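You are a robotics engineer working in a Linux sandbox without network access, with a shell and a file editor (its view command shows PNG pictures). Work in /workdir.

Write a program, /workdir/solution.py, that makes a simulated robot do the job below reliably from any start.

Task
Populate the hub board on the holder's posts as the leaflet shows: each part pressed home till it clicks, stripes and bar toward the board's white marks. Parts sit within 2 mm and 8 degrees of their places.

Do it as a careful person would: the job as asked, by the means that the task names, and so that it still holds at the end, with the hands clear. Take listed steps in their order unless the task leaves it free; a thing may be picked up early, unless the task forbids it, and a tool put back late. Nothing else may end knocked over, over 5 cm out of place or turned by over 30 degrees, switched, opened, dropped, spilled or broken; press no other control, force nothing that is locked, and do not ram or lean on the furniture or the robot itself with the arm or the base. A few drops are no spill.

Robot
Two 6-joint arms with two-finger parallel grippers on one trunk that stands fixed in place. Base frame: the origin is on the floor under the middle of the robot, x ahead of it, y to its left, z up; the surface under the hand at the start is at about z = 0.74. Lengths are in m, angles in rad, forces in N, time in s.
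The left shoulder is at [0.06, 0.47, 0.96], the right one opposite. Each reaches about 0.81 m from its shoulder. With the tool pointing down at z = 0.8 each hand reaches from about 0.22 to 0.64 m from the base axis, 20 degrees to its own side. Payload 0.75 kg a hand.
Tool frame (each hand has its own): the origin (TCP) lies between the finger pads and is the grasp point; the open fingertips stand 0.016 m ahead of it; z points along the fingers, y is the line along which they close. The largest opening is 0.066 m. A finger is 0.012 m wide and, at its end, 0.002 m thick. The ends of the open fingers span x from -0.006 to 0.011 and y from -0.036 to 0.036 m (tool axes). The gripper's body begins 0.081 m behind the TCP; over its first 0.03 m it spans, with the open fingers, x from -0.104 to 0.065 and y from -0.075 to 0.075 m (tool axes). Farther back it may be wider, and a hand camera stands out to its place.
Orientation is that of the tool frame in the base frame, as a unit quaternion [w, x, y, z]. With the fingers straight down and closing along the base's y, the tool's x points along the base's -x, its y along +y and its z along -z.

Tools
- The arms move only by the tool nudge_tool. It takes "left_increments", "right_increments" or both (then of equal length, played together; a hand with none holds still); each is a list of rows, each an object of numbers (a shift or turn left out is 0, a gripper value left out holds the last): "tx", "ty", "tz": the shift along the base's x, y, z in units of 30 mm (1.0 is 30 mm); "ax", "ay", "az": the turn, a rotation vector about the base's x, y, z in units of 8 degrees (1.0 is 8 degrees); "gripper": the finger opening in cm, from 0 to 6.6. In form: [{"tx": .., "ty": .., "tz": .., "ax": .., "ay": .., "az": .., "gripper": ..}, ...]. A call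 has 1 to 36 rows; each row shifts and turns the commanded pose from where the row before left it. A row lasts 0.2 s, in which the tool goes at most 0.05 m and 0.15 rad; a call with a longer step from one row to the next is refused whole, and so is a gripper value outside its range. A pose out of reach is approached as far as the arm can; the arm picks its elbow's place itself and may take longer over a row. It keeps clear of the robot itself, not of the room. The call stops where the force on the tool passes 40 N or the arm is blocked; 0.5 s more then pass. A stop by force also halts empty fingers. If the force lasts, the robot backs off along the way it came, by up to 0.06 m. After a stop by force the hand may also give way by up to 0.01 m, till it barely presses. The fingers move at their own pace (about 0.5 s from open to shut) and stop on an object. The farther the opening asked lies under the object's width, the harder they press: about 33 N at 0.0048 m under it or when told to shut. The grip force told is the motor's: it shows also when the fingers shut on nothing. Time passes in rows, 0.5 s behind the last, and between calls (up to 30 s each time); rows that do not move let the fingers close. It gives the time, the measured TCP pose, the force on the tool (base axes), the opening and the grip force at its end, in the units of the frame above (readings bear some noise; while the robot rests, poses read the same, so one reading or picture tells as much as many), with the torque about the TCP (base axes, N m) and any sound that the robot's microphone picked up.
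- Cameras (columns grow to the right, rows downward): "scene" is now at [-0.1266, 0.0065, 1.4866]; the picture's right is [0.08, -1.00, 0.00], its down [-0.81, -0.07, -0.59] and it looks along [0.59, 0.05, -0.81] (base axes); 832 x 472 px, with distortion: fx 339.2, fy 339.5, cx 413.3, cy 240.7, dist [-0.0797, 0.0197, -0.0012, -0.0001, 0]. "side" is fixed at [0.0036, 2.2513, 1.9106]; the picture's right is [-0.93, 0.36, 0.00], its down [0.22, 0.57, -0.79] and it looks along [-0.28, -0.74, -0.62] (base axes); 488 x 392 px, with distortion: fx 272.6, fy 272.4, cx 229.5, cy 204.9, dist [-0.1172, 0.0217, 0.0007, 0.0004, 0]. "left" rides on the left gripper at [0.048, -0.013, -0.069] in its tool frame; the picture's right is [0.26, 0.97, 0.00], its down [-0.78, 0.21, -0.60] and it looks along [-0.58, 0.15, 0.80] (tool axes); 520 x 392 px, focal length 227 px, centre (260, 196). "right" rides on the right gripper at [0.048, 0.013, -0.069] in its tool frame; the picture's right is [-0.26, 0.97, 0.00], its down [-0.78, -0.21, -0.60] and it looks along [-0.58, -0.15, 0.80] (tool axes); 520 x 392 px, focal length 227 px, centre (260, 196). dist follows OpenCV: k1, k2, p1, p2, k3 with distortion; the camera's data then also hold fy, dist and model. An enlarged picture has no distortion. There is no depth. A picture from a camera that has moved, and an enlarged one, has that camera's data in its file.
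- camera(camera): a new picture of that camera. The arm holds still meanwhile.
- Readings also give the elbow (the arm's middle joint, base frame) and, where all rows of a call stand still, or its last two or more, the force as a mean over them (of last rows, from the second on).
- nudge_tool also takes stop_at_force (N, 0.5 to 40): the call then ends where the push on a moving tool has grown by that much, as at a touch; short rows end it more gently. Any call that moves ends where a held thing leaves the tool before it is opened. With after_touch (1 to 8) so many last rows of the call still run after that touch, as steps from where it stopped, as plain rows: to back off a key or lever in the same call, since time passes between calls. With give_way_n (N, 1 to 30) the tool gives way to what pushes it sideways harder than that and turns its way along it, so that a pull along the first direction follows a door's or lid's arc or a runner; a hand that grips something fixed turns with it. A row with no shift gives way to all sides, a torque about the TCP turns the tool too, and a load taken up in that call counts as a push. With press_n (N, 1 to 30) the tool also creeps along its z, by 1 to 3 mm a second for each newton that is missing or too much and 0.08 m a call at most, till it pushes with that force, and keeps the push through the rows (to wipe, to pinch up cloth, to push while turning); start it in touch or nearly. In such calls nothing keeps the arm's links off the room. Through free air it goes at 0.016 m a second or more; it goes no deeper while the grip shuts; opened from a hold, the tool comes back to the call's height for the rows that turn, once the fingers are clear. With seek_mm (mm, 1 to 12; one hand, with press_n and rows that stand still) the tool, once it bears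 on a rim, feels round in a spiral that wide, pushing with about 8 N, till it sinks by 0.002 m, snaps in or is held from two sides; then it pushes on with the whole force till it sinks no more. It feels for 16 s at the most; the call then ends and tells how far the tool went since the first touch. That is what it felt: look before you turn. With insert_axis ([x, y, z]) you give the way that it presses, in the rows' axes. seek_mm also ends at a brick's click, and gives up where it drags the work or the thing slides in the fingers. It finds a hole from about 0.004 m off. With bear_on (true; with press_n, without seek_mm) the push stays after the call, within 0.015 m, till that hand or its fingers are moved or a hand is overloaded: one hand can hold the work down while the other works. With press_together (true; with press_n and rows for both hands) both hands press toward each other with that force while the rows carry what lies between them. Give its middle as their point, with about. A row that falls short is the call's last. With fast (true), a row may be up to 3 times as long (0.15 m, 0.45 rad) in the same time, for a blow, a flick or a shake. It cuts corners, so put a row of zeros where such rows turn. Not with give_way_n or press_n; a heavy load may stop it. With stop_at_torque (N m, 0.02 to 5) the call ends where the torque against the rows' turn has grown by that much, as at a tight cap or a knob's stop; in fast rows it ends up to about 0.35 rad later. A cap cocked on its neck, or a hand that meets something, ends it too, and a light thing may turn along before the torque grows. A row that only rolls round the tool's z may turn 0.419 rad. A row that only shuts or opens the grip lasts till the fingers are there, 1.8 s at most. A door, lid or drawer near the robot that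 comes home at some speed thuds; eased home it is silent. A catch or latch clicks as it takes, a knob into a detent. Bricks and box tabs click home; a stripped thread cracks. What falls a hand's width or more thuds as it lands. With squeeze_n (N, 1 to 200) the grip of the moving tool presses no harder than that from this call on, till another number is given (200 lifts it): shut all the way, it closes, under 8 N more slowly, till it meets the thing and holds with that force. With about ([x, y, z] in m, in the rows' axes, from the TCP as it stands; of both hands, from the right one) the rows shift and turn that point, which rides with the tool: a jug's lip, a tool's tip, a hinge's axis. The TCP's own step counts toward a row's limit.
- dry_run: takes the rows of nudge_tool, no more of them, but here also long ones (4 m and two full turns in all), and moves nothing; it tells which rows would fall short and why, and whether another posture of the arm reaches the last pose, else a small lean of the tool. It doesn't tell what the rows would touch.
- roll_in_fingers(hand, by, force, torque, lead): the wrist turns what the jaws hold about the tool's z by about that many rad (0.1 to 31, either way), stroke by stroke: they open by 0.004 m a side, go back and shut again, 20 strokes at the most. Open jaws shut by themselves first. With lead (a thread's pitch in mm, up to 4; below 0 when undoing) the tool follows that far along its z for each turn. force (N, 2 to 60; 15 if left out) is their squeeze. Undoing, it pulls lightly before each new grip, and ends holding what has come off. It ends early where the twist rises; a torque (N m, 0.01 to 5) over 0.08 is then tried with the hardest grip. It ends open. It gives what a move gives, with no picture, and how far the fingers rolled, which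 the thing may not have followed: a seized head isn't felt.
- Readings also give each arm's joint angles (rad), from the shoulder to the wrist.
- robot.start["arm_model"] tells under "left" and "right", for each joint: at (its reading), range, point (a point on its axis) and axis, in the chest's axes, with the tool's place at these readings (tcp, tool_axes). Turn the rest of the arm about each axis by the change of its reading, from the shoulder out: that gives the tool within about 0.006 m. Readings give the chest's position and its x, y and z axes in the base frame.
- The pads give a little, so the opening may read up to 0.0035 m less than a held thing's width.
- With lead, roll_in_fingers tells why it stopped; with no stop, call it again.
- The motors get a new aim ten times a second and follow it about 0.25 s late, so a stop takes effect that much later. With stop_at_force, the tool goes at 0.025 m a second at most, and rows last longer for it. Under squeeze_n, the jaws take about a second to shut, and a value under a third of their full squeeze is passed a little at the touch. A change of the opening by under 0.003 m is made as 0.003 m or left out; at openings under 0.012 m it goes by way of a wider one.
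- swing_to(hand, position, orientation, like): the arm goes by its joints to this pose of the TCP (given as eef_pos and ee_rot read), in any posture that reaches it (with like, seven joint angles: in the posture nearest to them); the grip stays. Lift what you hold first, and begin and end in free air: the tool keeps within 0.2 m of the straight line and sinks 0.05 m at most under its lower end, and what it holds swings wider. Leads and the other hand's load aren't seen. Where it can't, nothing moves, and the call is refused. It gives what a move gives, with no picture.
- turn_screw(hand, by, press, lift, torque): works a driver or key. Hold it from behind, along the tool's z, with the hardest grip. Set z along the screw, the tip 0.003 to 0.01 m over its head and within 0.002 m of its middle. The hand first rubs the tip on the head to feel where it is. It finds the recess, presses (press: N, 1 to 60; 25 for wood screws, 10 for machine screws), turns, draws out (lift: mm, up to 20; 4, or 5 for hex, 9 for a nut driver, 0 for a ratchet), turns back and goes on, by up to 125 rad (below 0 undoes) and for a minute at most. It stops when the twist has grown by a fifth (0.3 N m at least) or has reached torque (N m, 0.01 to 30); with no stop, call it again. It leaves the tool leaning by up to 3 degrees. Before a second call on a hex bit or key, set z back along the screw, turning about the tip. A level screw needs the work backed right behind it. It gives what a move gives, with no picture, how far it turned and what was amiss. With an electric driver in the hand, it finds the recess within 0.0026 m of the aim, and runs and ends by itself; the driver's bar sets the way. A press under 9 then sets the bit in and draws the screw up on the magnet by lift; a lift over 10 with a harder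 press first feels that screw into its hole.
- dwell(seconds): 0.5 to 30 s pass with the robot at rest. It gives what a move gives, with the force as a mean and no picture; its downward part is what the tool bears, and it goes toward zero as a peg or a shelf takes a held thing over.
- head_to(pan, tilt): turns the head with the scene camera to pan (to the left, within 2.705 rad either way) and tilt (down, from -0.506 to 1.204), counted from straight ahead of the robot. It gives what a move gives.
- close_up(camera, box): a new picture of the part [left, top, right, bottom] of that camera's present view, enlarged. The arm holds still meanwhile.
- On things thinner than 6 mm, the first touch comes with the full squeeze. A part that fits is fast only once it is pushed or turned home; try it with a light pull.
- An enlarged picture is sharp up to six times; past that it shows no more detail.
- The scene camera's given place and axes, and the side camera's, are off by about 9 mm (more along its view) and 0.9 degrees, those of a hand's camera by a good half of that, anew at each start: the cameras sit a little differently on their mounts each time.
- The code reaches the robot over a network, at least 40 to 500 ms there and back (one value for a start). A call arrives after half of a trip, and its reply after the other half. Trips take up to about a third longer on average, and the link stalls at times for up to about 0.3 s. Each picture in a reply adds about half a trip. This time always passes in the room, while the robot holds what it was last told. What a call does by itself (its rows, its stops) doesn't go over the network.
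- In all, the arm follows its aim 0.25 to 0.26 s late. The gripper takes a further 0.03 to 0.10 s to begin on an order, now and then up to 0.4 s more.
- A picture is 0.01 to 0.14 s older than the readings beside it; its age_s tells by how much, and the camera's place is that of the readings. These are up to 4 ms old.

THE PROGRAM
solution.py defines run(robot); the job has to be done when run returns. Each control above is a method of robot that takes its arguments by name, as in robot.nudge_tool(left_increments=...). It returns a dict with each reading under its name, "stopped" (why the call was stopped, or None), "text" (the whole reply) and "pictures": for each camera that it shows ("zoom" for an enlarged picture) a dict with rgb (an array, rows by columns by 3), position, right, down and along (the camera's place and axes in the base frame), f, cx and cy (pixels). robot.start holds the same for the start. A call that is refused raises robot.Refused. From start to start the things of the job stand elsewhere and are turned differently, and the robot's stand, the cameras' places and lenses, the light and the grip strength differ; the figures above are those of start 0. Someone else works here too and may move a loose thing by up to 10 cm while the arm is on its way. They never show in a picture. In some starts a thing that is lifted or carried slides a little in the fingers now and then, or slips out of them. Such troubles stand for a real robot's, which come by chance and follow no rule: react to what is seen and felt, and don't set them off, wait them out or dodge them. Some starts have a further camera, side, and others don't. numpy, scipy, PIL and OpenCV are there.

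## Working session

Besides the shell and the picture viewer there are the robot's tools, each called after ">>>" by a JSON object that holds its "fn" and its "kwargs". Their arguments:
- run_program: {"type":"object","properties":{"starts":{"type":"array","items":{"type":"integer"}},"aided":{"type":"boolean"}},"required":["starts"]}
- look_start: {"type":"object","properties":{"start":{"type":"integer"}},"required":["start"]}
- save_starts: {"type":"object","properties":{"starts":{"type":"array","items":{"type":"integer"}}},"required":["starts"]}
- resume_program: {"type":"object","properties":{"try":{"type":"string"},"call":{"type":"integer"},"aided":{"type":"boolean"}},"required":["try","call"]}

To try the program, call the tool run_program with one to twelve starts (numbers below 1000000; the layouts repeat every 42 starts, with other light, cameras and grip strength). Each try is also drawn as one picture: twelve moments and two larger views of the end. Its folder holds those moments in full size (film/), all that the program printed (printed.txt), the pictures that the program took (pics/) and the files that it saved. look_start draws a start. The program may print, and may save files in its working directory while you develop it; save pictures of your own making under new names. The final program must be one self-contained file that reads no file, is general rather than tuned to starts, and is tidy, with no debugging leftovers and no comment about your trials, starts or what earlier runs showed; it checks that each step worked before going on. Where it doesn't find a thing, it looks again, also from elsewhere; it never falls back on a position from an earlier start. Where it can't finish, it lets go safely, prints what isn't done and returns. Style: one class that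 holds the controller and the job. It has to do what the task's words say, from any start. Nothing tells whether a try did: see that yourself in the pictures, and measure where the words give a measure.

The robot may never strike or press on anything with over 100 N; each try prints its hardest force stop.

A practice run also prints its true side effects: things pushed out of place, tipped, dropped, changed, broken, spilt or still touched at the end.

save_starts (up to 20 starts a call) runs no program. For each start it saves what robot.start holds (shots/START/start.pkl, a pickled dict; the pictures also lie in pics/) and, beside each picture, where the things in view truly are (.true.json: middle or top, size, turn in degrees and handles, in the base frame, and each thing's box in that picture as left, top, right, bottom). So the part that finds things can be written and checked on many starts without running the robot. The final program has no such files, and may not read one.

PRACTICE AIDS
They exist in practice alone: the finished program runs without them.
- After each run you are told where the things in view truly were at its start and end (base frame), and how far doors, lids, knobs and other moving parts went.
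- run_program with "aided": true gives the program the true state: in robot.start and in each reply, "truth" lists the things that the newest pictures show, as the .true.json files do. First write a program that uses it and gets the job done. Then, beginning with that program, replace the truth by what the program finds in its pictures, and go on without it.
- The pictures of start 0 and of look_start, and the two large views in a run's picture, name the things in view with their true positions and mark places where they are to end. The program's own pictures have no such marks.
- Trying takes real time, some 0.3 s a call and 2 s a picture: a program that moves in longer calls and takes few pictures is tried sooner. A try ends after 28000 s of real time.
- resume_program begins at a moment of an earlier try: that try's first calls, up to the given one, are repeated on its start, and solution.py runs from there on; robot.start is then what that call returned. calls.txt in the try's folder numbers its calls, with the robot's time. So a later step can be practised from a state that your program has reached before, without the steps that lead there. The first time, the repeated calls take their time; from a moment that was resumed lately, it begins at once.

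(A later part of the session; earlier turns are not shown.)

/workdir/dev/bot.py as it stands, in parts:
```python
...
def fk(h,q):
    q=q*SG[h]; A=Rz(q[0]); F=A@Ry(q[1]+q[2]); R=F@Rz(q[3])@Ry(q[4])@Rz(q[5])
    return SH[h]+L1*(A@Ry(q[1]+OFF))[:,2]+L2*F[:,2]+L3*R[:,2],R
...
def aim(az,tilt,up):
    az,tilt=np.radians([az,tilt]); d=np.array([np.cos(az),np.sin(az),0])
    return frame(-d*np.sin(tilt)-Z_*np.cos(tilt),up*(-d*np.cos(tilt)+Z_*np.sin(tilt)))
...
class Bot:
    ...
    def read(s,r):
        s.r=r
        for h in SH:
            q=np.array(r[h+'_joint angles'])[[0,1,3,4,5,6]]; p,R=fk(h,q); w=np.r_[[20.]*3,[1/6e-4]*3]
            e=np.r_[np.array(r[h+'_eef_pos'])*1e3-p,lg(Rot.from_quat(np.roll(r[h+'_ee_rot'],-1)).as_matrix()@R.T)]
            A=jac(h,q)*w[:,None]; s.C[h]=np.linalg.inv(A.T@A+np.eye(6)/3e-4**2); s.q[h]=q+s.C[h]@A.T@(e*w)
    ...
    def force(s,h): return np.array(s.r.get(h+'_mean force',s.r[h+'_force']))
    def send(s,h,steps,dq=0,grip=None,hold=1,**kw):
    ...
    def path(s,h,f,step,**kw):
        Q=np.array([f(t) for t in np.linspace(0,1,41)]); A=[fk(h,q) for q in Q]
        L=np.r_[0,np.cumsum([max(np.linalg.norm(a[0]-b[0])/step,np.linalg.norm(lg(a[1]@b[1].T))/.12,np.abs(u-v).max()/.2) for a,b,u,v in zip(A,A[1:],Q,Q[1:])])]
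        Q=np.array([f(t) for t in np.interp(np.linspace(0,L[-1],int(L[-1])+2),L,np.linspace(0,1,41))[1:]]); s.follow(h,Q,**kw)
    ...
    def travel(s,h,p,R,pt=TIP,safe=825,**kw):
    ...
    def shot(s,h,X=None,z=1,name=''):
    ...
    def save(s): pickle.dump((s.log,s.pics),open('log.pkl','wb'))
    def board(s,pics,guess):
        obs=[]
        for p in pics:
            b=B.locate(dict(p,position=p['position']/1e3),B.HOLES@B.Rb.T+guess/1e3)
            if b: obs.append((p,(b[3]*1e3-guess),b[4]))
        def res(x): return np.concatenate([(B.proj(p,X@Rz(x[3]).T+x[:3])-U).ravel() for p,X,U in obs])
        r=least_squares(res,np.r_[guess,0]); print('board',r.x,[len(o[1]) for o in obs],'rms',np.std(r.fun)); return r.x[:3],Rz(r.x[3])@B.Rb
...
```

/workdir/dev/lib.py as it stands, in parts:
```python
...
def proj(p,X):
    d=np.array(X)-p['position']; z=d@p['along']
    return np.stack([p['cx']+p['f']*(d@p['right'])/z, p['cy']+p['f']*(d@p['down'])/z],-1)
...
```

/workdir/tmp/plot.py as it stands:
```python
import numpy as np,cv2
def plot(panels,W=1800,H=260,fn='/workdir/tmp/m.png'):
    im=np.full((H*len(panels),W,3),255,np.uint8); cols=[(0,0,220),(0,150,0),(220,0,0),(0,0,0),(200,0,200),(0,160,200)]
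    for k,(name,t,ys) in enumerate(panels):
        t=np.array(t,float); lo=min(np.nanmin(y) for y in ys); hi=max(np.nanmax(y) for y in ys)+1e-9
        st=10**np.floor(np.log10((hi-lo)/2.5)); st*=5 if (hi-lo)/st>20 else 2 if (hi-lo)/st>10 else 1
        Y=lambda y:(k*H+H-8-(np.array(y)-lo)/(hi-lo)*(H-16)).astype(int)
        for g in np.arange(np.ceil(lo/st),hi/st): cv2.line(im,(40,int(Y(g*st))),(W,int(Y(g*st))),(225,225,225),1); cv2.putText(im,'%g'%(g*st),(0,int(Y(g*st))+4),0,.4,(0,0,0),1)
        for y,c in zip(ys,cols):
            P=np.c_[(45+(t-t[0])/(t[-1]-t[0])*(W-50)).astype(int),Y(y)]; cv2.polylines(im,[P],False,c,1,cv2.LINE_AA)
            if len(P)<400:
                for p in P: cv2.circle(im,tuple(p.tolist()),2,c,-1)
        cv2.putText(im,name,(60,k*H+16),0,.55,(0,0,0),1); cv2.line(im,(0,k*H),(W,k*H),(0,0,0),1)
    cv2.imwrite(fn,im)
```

View /workdir/tmp/m.png

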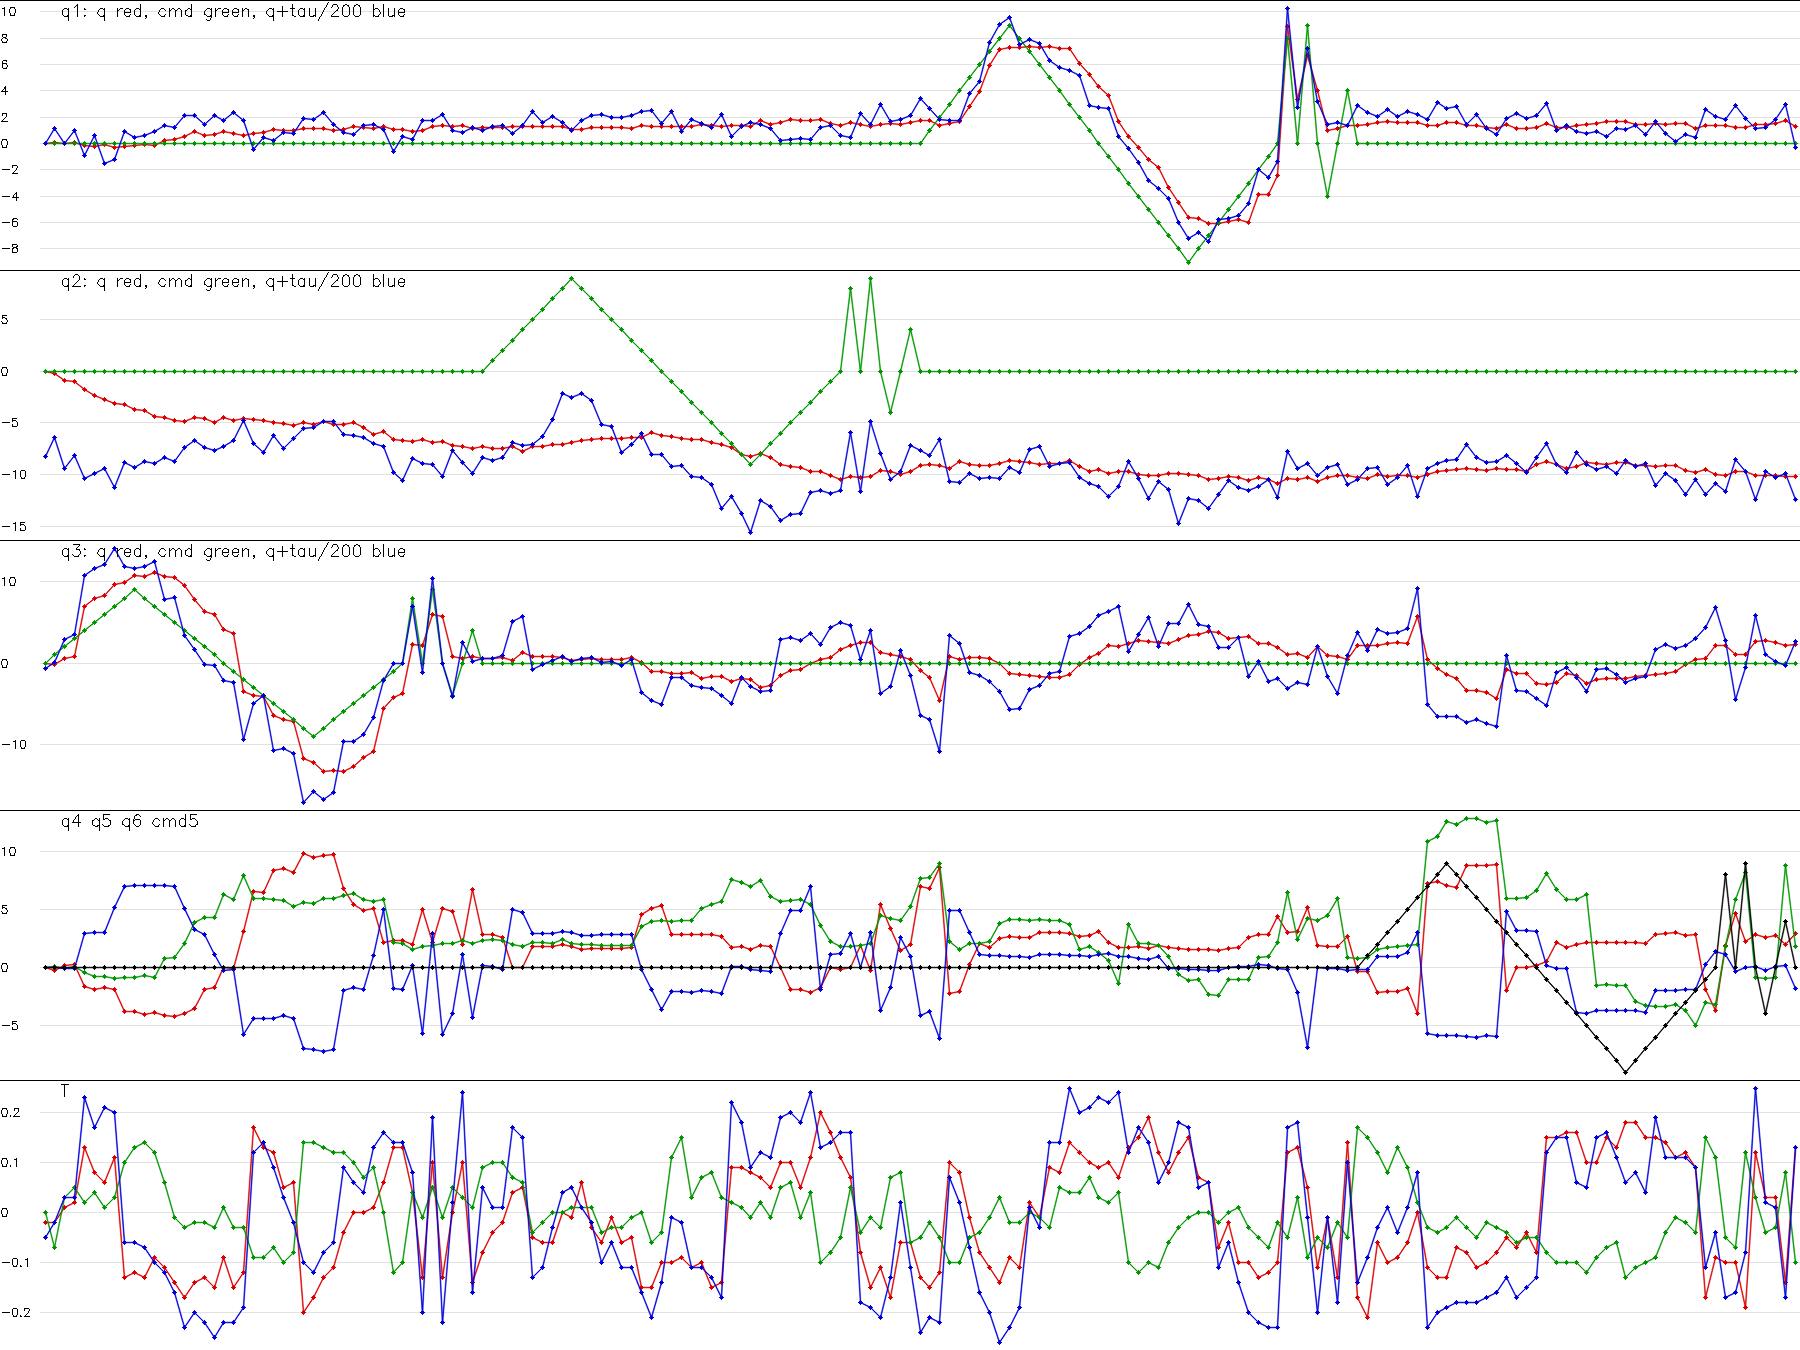

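```bash
cd /workdir; cat > solution.py <<'E'
import sys; sys.path.insert(0,'/workdir/dev')
from bot import *
def run(robot):
    robot.start=robot.nudge_tool(left_increments=[{}])
    c=Bot(robot); h='left'
    try:
        c.send(h,[np.r_[0,0,15.,0,0,0]]); c.send(h,[np.r_[0,0,-7.,0,0,0]]); z=fk(h,c.q[h])[1][:,2]*.03
        print(robot.dry_run(left_increments=[dict(tx=.01),dict(tx=.1,az=.3)])['text'])
        for kw in (dict(give_way_n=30),dict(fast=True),dict(stop_at_force=40),{}):
            for i in range(7): c.send(h,[np.r_[0,0,0,z],np.r_[0,0,0,-z]],hold=0,**kw)
            for a in [1]*8+[-1]*16+[1]*8: c.send(h,[np.r_[0,a*.2,0,0,0,0]],hold=0,**kw)
        p,r=c.r['left_eef_pos'],c.r['left_ee_rot']
        for a in [0,0,0,.2,.4,.6,.8,1,1.2,1.4,1.6,1.8,2,2.2,2.4,2.2,2,1.8,1.6,1.4,1.2,1]:
            q0=c.q[h]; c.read(robot.swing_to(hand=h,position=[p[0],p[1]+a*1e-3,p[2]],orientation=r)); c.log.append(dict(q=c.q[h],F=c.force(h),T=c.r['left_ft_torque'],t=c.r['t'],steps=np.array([[0,0,0,0,0,0]])))
    finally: c.save()
E
cat > tmp/g9.py <<'E'
import sys,glob; sys.path.insert(0,'dev'); sys.path.insert(0,'tmp')
from bot import *
from plot import plot
L,P=pickle.load(open(sorted(glob.glob('runs/*'))[-1]+'/log.pkl','rb')); h='left'; L=L[1:]
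Q=np.array([l['q'] for l in L]); D=np.cumsum([l['steps'].sum(0)[:3] for l in L],0); n=np.arange(len(L)); F=np.array([l['F'] for l in L]); T=np.array([l['T'] for l in L])
dQ=(Q-Q[0])*1e3; X=np.array([fk(h,q)[0] for q in Q]); print(np.round(np.diff([l['t'] for l in L]),1)[::6])
plot([('xyz, cmd y',n,list((X-X[0]).T)+[D[:,1]]),('q123',n,list(dQ[:,:3].T)),('q456',n,list(dQ[:,3:].T)),('F',n,list(F.T)),('T',n,list(T.T))],H=270)
E
```

```text
(no output)
```

>>> {"fn": "resume_program", "kwargs": {"try": "runs/021_start0", "call": 127}}

```text
start 0: the program ran to its end; ended at 361 s after 182 calls; force stops 0; side effects: hb fuse1 is still touched; picture: runs/027_start0/film.png
truly, at the start (base frame, m): large hub board middle [0.516, 0.145, 0.769], turned -90.0 degrees; upright usb socket middle [0.322, 0.211, 0.753], turned -118.0 degrees; small capacitor middle [0.329, -0.122, 0.754], turned 101.0 degrees; square usb socket middle [0.297, 0.115, 0.755], turned -147.0 degrees; box fuse middle [0.344, 0.031, 0.752], turned -138.0 degrees; small capacitor middle [0.536, -0.104, 0.754], turned -45.0 degrees; large capacitor middle [0.326, -0.052, 0.756], turned 38.0 degrees; upright usb socket middle [0.32, -0.006, 0.753], turned 173.0 degrees; tall crystal middle [0.322, -0.084, 0.752], turned -12.0 degrees; small capacitor middle [0.308, 0.068, 0.754], turned 59.0 degrees; upright usb socket middle [0.477, -0.134, 0.753], turned -34.0 degrees; power jack middle [0.358, 0.077, 0.755], turned 143.0 degrees; chip module middle [0.259, -0.167, 0.746], turned 103.0 degrees; small capacitor middle [0.52, -0.248, 0.744], turned -148.0 degrees; box fuse middle [0.441, 0.141, 0.752], turned -164.0 degrees; choke coil middle [0.549, -0.161, 0.756], turned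 37.0 degrees
truly, at the end (base frame, m): large hub board middle [0.47, -0.005, 0.772], turned -90.0 degrees; upright usb socket middle [0.322, 0.211, 0.753], turned -118.0 degrees; square usb socket middle [0.297, 0.115, 0.755], turned -147.0 degrees; box fuse middle [0.444, 0.011, 0.776], turned 90.0 degrees; small capacitor middle [0.536, -0.104, 0.754], turned -45.0 degrees; large capacitor middle [0.326, -0.052, 0.756], turned 38.0 degrees; upright usb socket middle [0.32, -0.006, 0.753], turned 173.0 degrees; small capacitor middle [0.308, 0.068, 0.754], turned 59.0 degrees; power jack middle [0.359, 0.077, 0.755], turned 146.0 degrees; chip module middle [0.259, -0.167, 0.746], turned 103.0 degrees; box fuse middle [0.441, 0.141, 0.752], turned -164.0 degrees; choke coil middle [0.549, -0.161, 0.756], turned 37.0 degrees; upright usb socket middle [0.286, -0.234, 0.747], turned -9.0 degrees; hub kit board middle [0.441, -0.005, 0.752], turned -90.0 degrees; board holder middle [0.471, -0.005, 0.761], turned -90.0 degrees; hub board leaflet middle [0.777, -0.075, 0.873], turned -104.0 degrees
every row is in reach
```

```bash
cd /workdir; python tmp/g9.py
```

```text
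[1.4 1.1 1.  1.  0.9 0.9 0.9 1.2 1.  1.  1.  0.9 0.9 1.1 1.2 0.9 1.  1.  1.  0.9 1.1 0.9 0.9 1.  0.9 0.9 0.9 0.9 0.9 0.9]
```

View /workdir/tmp/m.png

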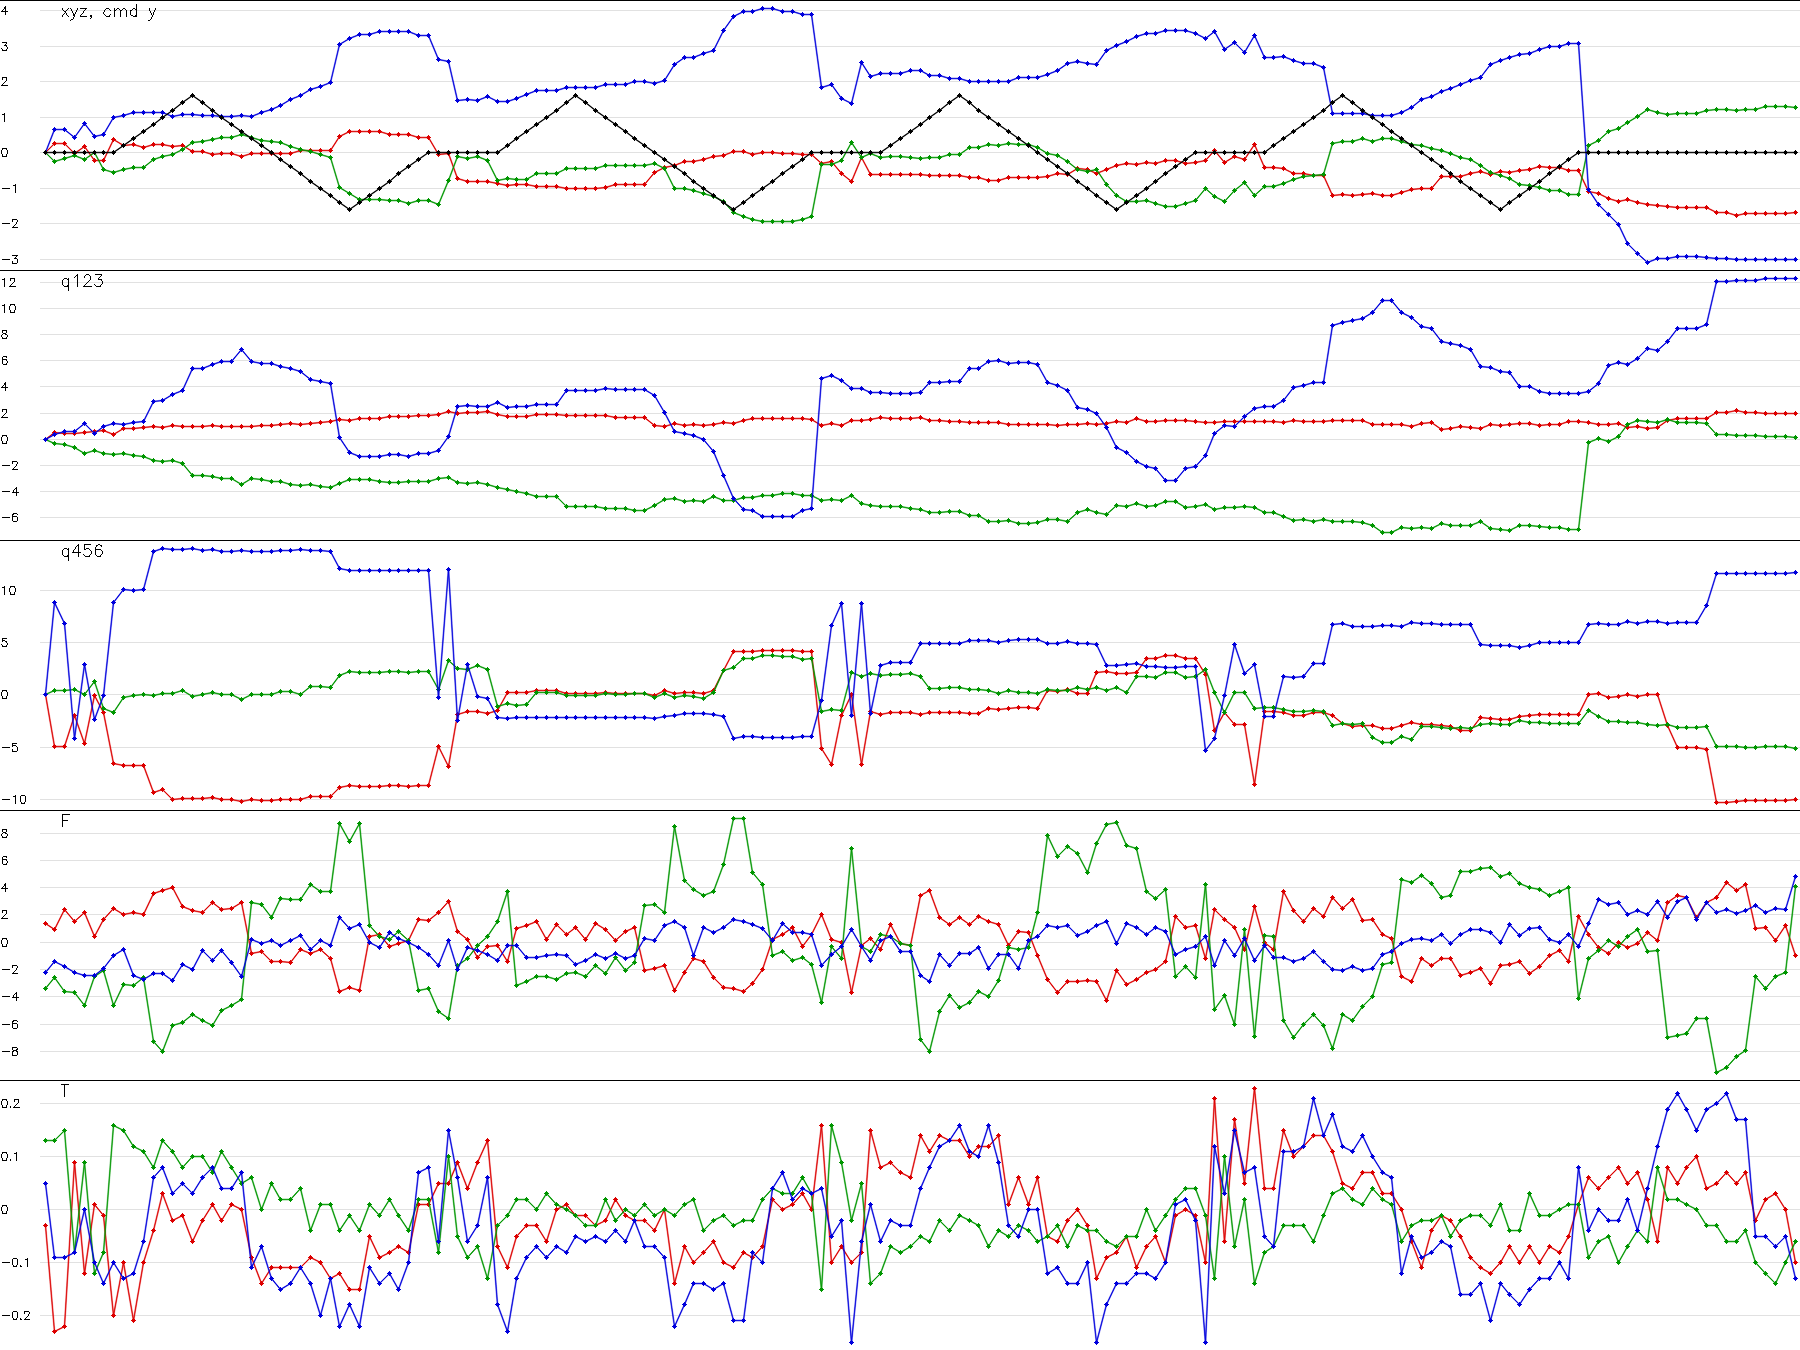

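```bash
cd /workdir
cat > solution.py <<'E'
import sys; sys.path.insert(0,'/workdir/dev')
from bot import *
def run(robot):
    c=Bot(robot); h='left'
    try:
        ctr=np.array([469.8,-4.9,768.3])
        c.travel(h,ctr+[40,0,110],aim(130,29,1),grip=66)
        for v in(-36,0,36):
            for u in(-42,0,42): c.shot(h,ctr+[v,-u,0],4,'board')
    finally: c.save()
E
```

```text
(no output)
```

>>> {"fn": "resume_program", "kwargs": {"try": "runs/014_start0", "call": 59}}

```text
start 0: the program ran to its end; ended at 84 s after 11 calls; force stops 0; side effects: none; picture: runs/028_start0/film.png
truly, at the start (base frame, m): large hub board middle [0.516, 0.145, 0.769], turned -90.0 degrees; upright usb socket middle [0.322, 0.211, 0.753], turned -118.0 degrees; small capacitor middle [0.329, -0.122, 0.754], turned 101.0 degrees; square usb socket middle [0.297, 0.115, 0.755], turned -147.0 degrees; box fuse middle [0.344, 0.031, 0.752], turned -138.0 degrees; small capacitor middle [0.536, -0.104, 0.754], turned -45.0 degrees; large capacitor middle [0.326, -0.052, 0.756], turned 38.0 degrees; upright usb socket middle [0.32, -0.006, 0.753], turned 173.0 degrees; tall crystal middle [0.322, -0.084, 0.752], turned -12.0 degrees; small capacitor middle [0.308, 0.068, 0.754], turned 59.0 degrees; upright usb socket middle [0.477, -0.134, 0.753], turned -34.0 degrees; power jack middle [0.358, 0.077, 0.755], turned 143.0 degrees; chip module middle [0.259, -0.167, 0.746], turned 103.0 degrees; small capacitor middle [0.52, -0.248, 0.744], turned -148.0 degrees; box fuse middle [0.441, 0.141, 0.752], turned -164.0 degrees; choke coil middle [0.549, -0.161, 0.756], turned 37.0 degrees
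truly, at the end (base frame, m): large hub board middle [0.47, -0.005, 0.772], turned -90.0 degrees; upright usb socket middle [0.322, 0.211, 0.753], turned -118.0 degrees; small capacitor middle [0.329, -0.122, 0.754], turned 101.0 degrees; square usb socket middle [0.297, 0.115, 0.755], turned -147.0 degrees; small capacitor middle [0.536, -0.104, 0.754], turned -45.0 degrees; large capacitor middle [0.326, -0.052, 0.756], turned 38.0 degrees; upright usb socket middle [0.32, -0.006, 0.753], turned 173.0 degrees; tall crystal middle [0.322, -0.084, 0.752], turned -12.0 degrees; upright usb socket middle [0.477, -0.134, 0.753], turned -34.0 degrees; box fuse middle [0.444, -0.233, 0.744], turned -1.0 degrees; power jack middle [0.359, 0.077, 0.755], turned 148.0 degrees; chip module middle [0.259, -0.167, 0.746], turned 103.0 degrees; small capacitor middle [0.52, -0.248, 0.744], turned -148.0 degrees; choke coil middle [0.549, -0.161, 0.756], turned 37.0 degrees; upright usb socket middle [0.286, -0.234, 0.747], turned -9.0 degrees; board holder middle [0.471, -0.005, 0.761], turned -90.0 degrees
```

```bash
cd /workdir; cat > tmp/r5.py <<'E'
import sys,glob; sys.path.insert(0,'dev'); sys.path.insert(0,'tmp')
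from bot import *
L,P=pickle.load(open('runs/028_start0/log.pkl','rb')); c=Bot.__new__(Bot)
tb,Rb=c.board(P,np.array([469.8,-4.9,768.3])); s=14
u,v=np.meshgrid((np.arange(124*s)+.5)/s-62,57-(np.arange(114*s)+.5)/s); X=tb+np.stack([u,v,0*u],-1)@Rb.T; acc=0; W=0
for p in P:
    uv=(B.proj(p,X)-.5).astype(np.float32); w=np.clip(np.minimum(np.minimum(uv[...,0],519-uv[...,0]),np.minimum(uv[...,1],391-uv[...,1])),0,None)[...,None]**3
    acc=acc+w*cv2.remap(p['rgb'].astype(np.float32),uv[...,0],uv[...,1],cv2.INTER_CUBIC); W=W+w
im=np.clip(acc/(W+1e-9),0,255).astype(np.uint8); np.save('tmp/boardtop.npy',im); cv2.imwrite('tmp/m.png',im[...,::-1])
E
python tmp/r5.py
```

```text
board [469.73  -4.81 768.28  -0.01] [29, 36, 26, 34, 40, 19, 17, 23] rms 0.15742510645619953
```

View /workdir/tmp/m.png

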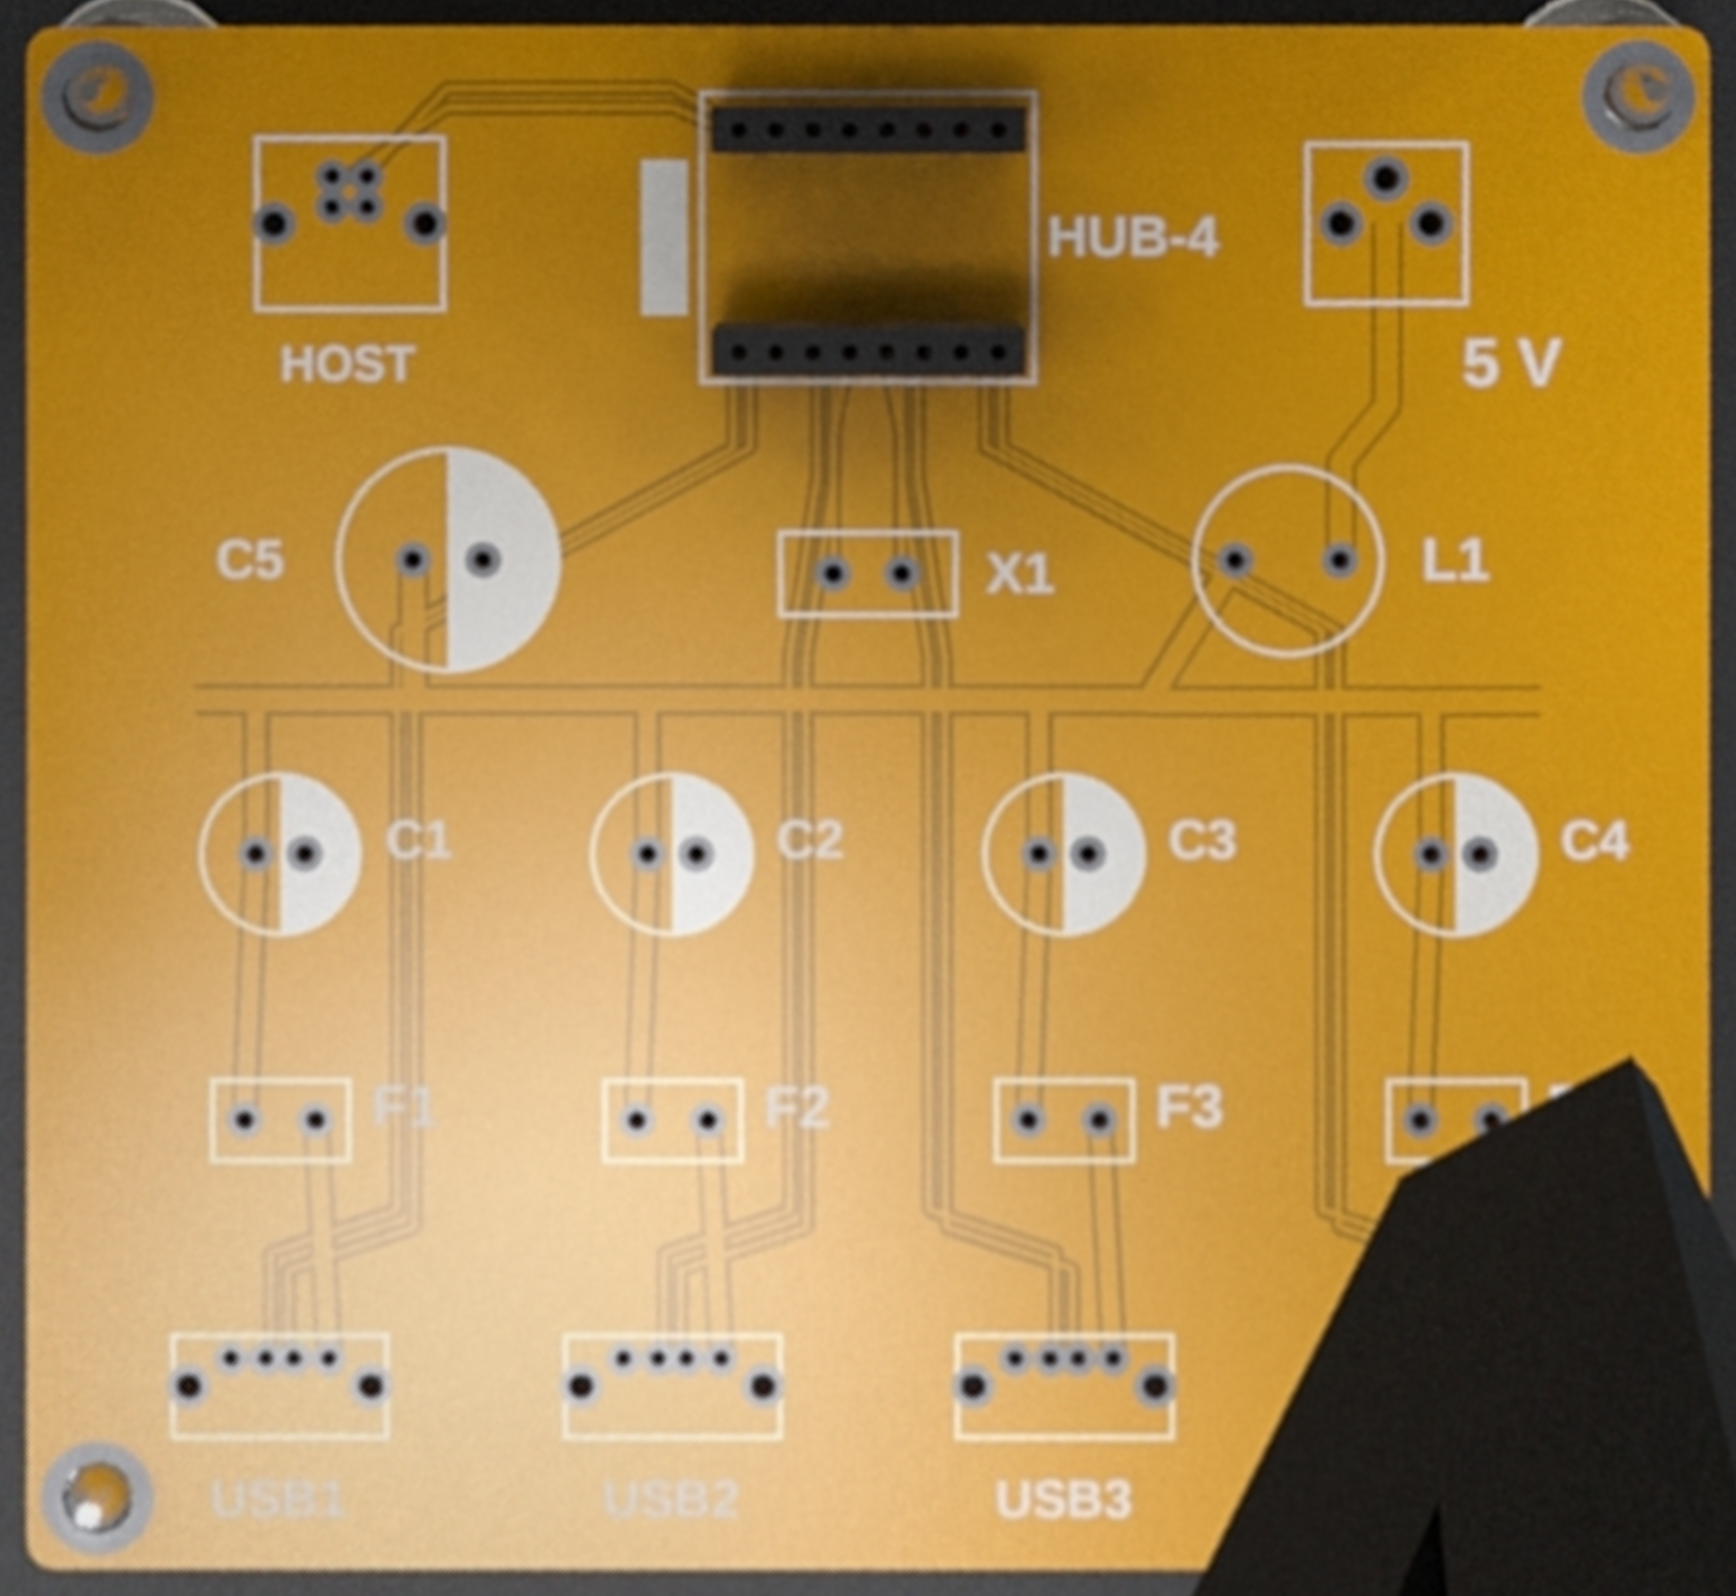

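```bash
cd /workdir; ls; wc -l dev/*.py; ls runs
```

```text
dev
pics
runs
shots
solution.py
start0
tmp
   64 dev/board.py
  145 dev/bot.py
  102 dev/ctl.py
   98 dev/lib.py
  137 dev/vis.py
  546 total
004_start1
005_start0
006_start0
007_start0
008_start0
009_start0
010_start0
010_start10
010_start13
011_start0
012_start0
013_start0
014_start0
015_start0
016_start0
017_start0
018_start0
019_start0
020_start0
021_start0
022_start0
023_start0
024_start0
025_start0
026_start0
027_start0
028_start0
```

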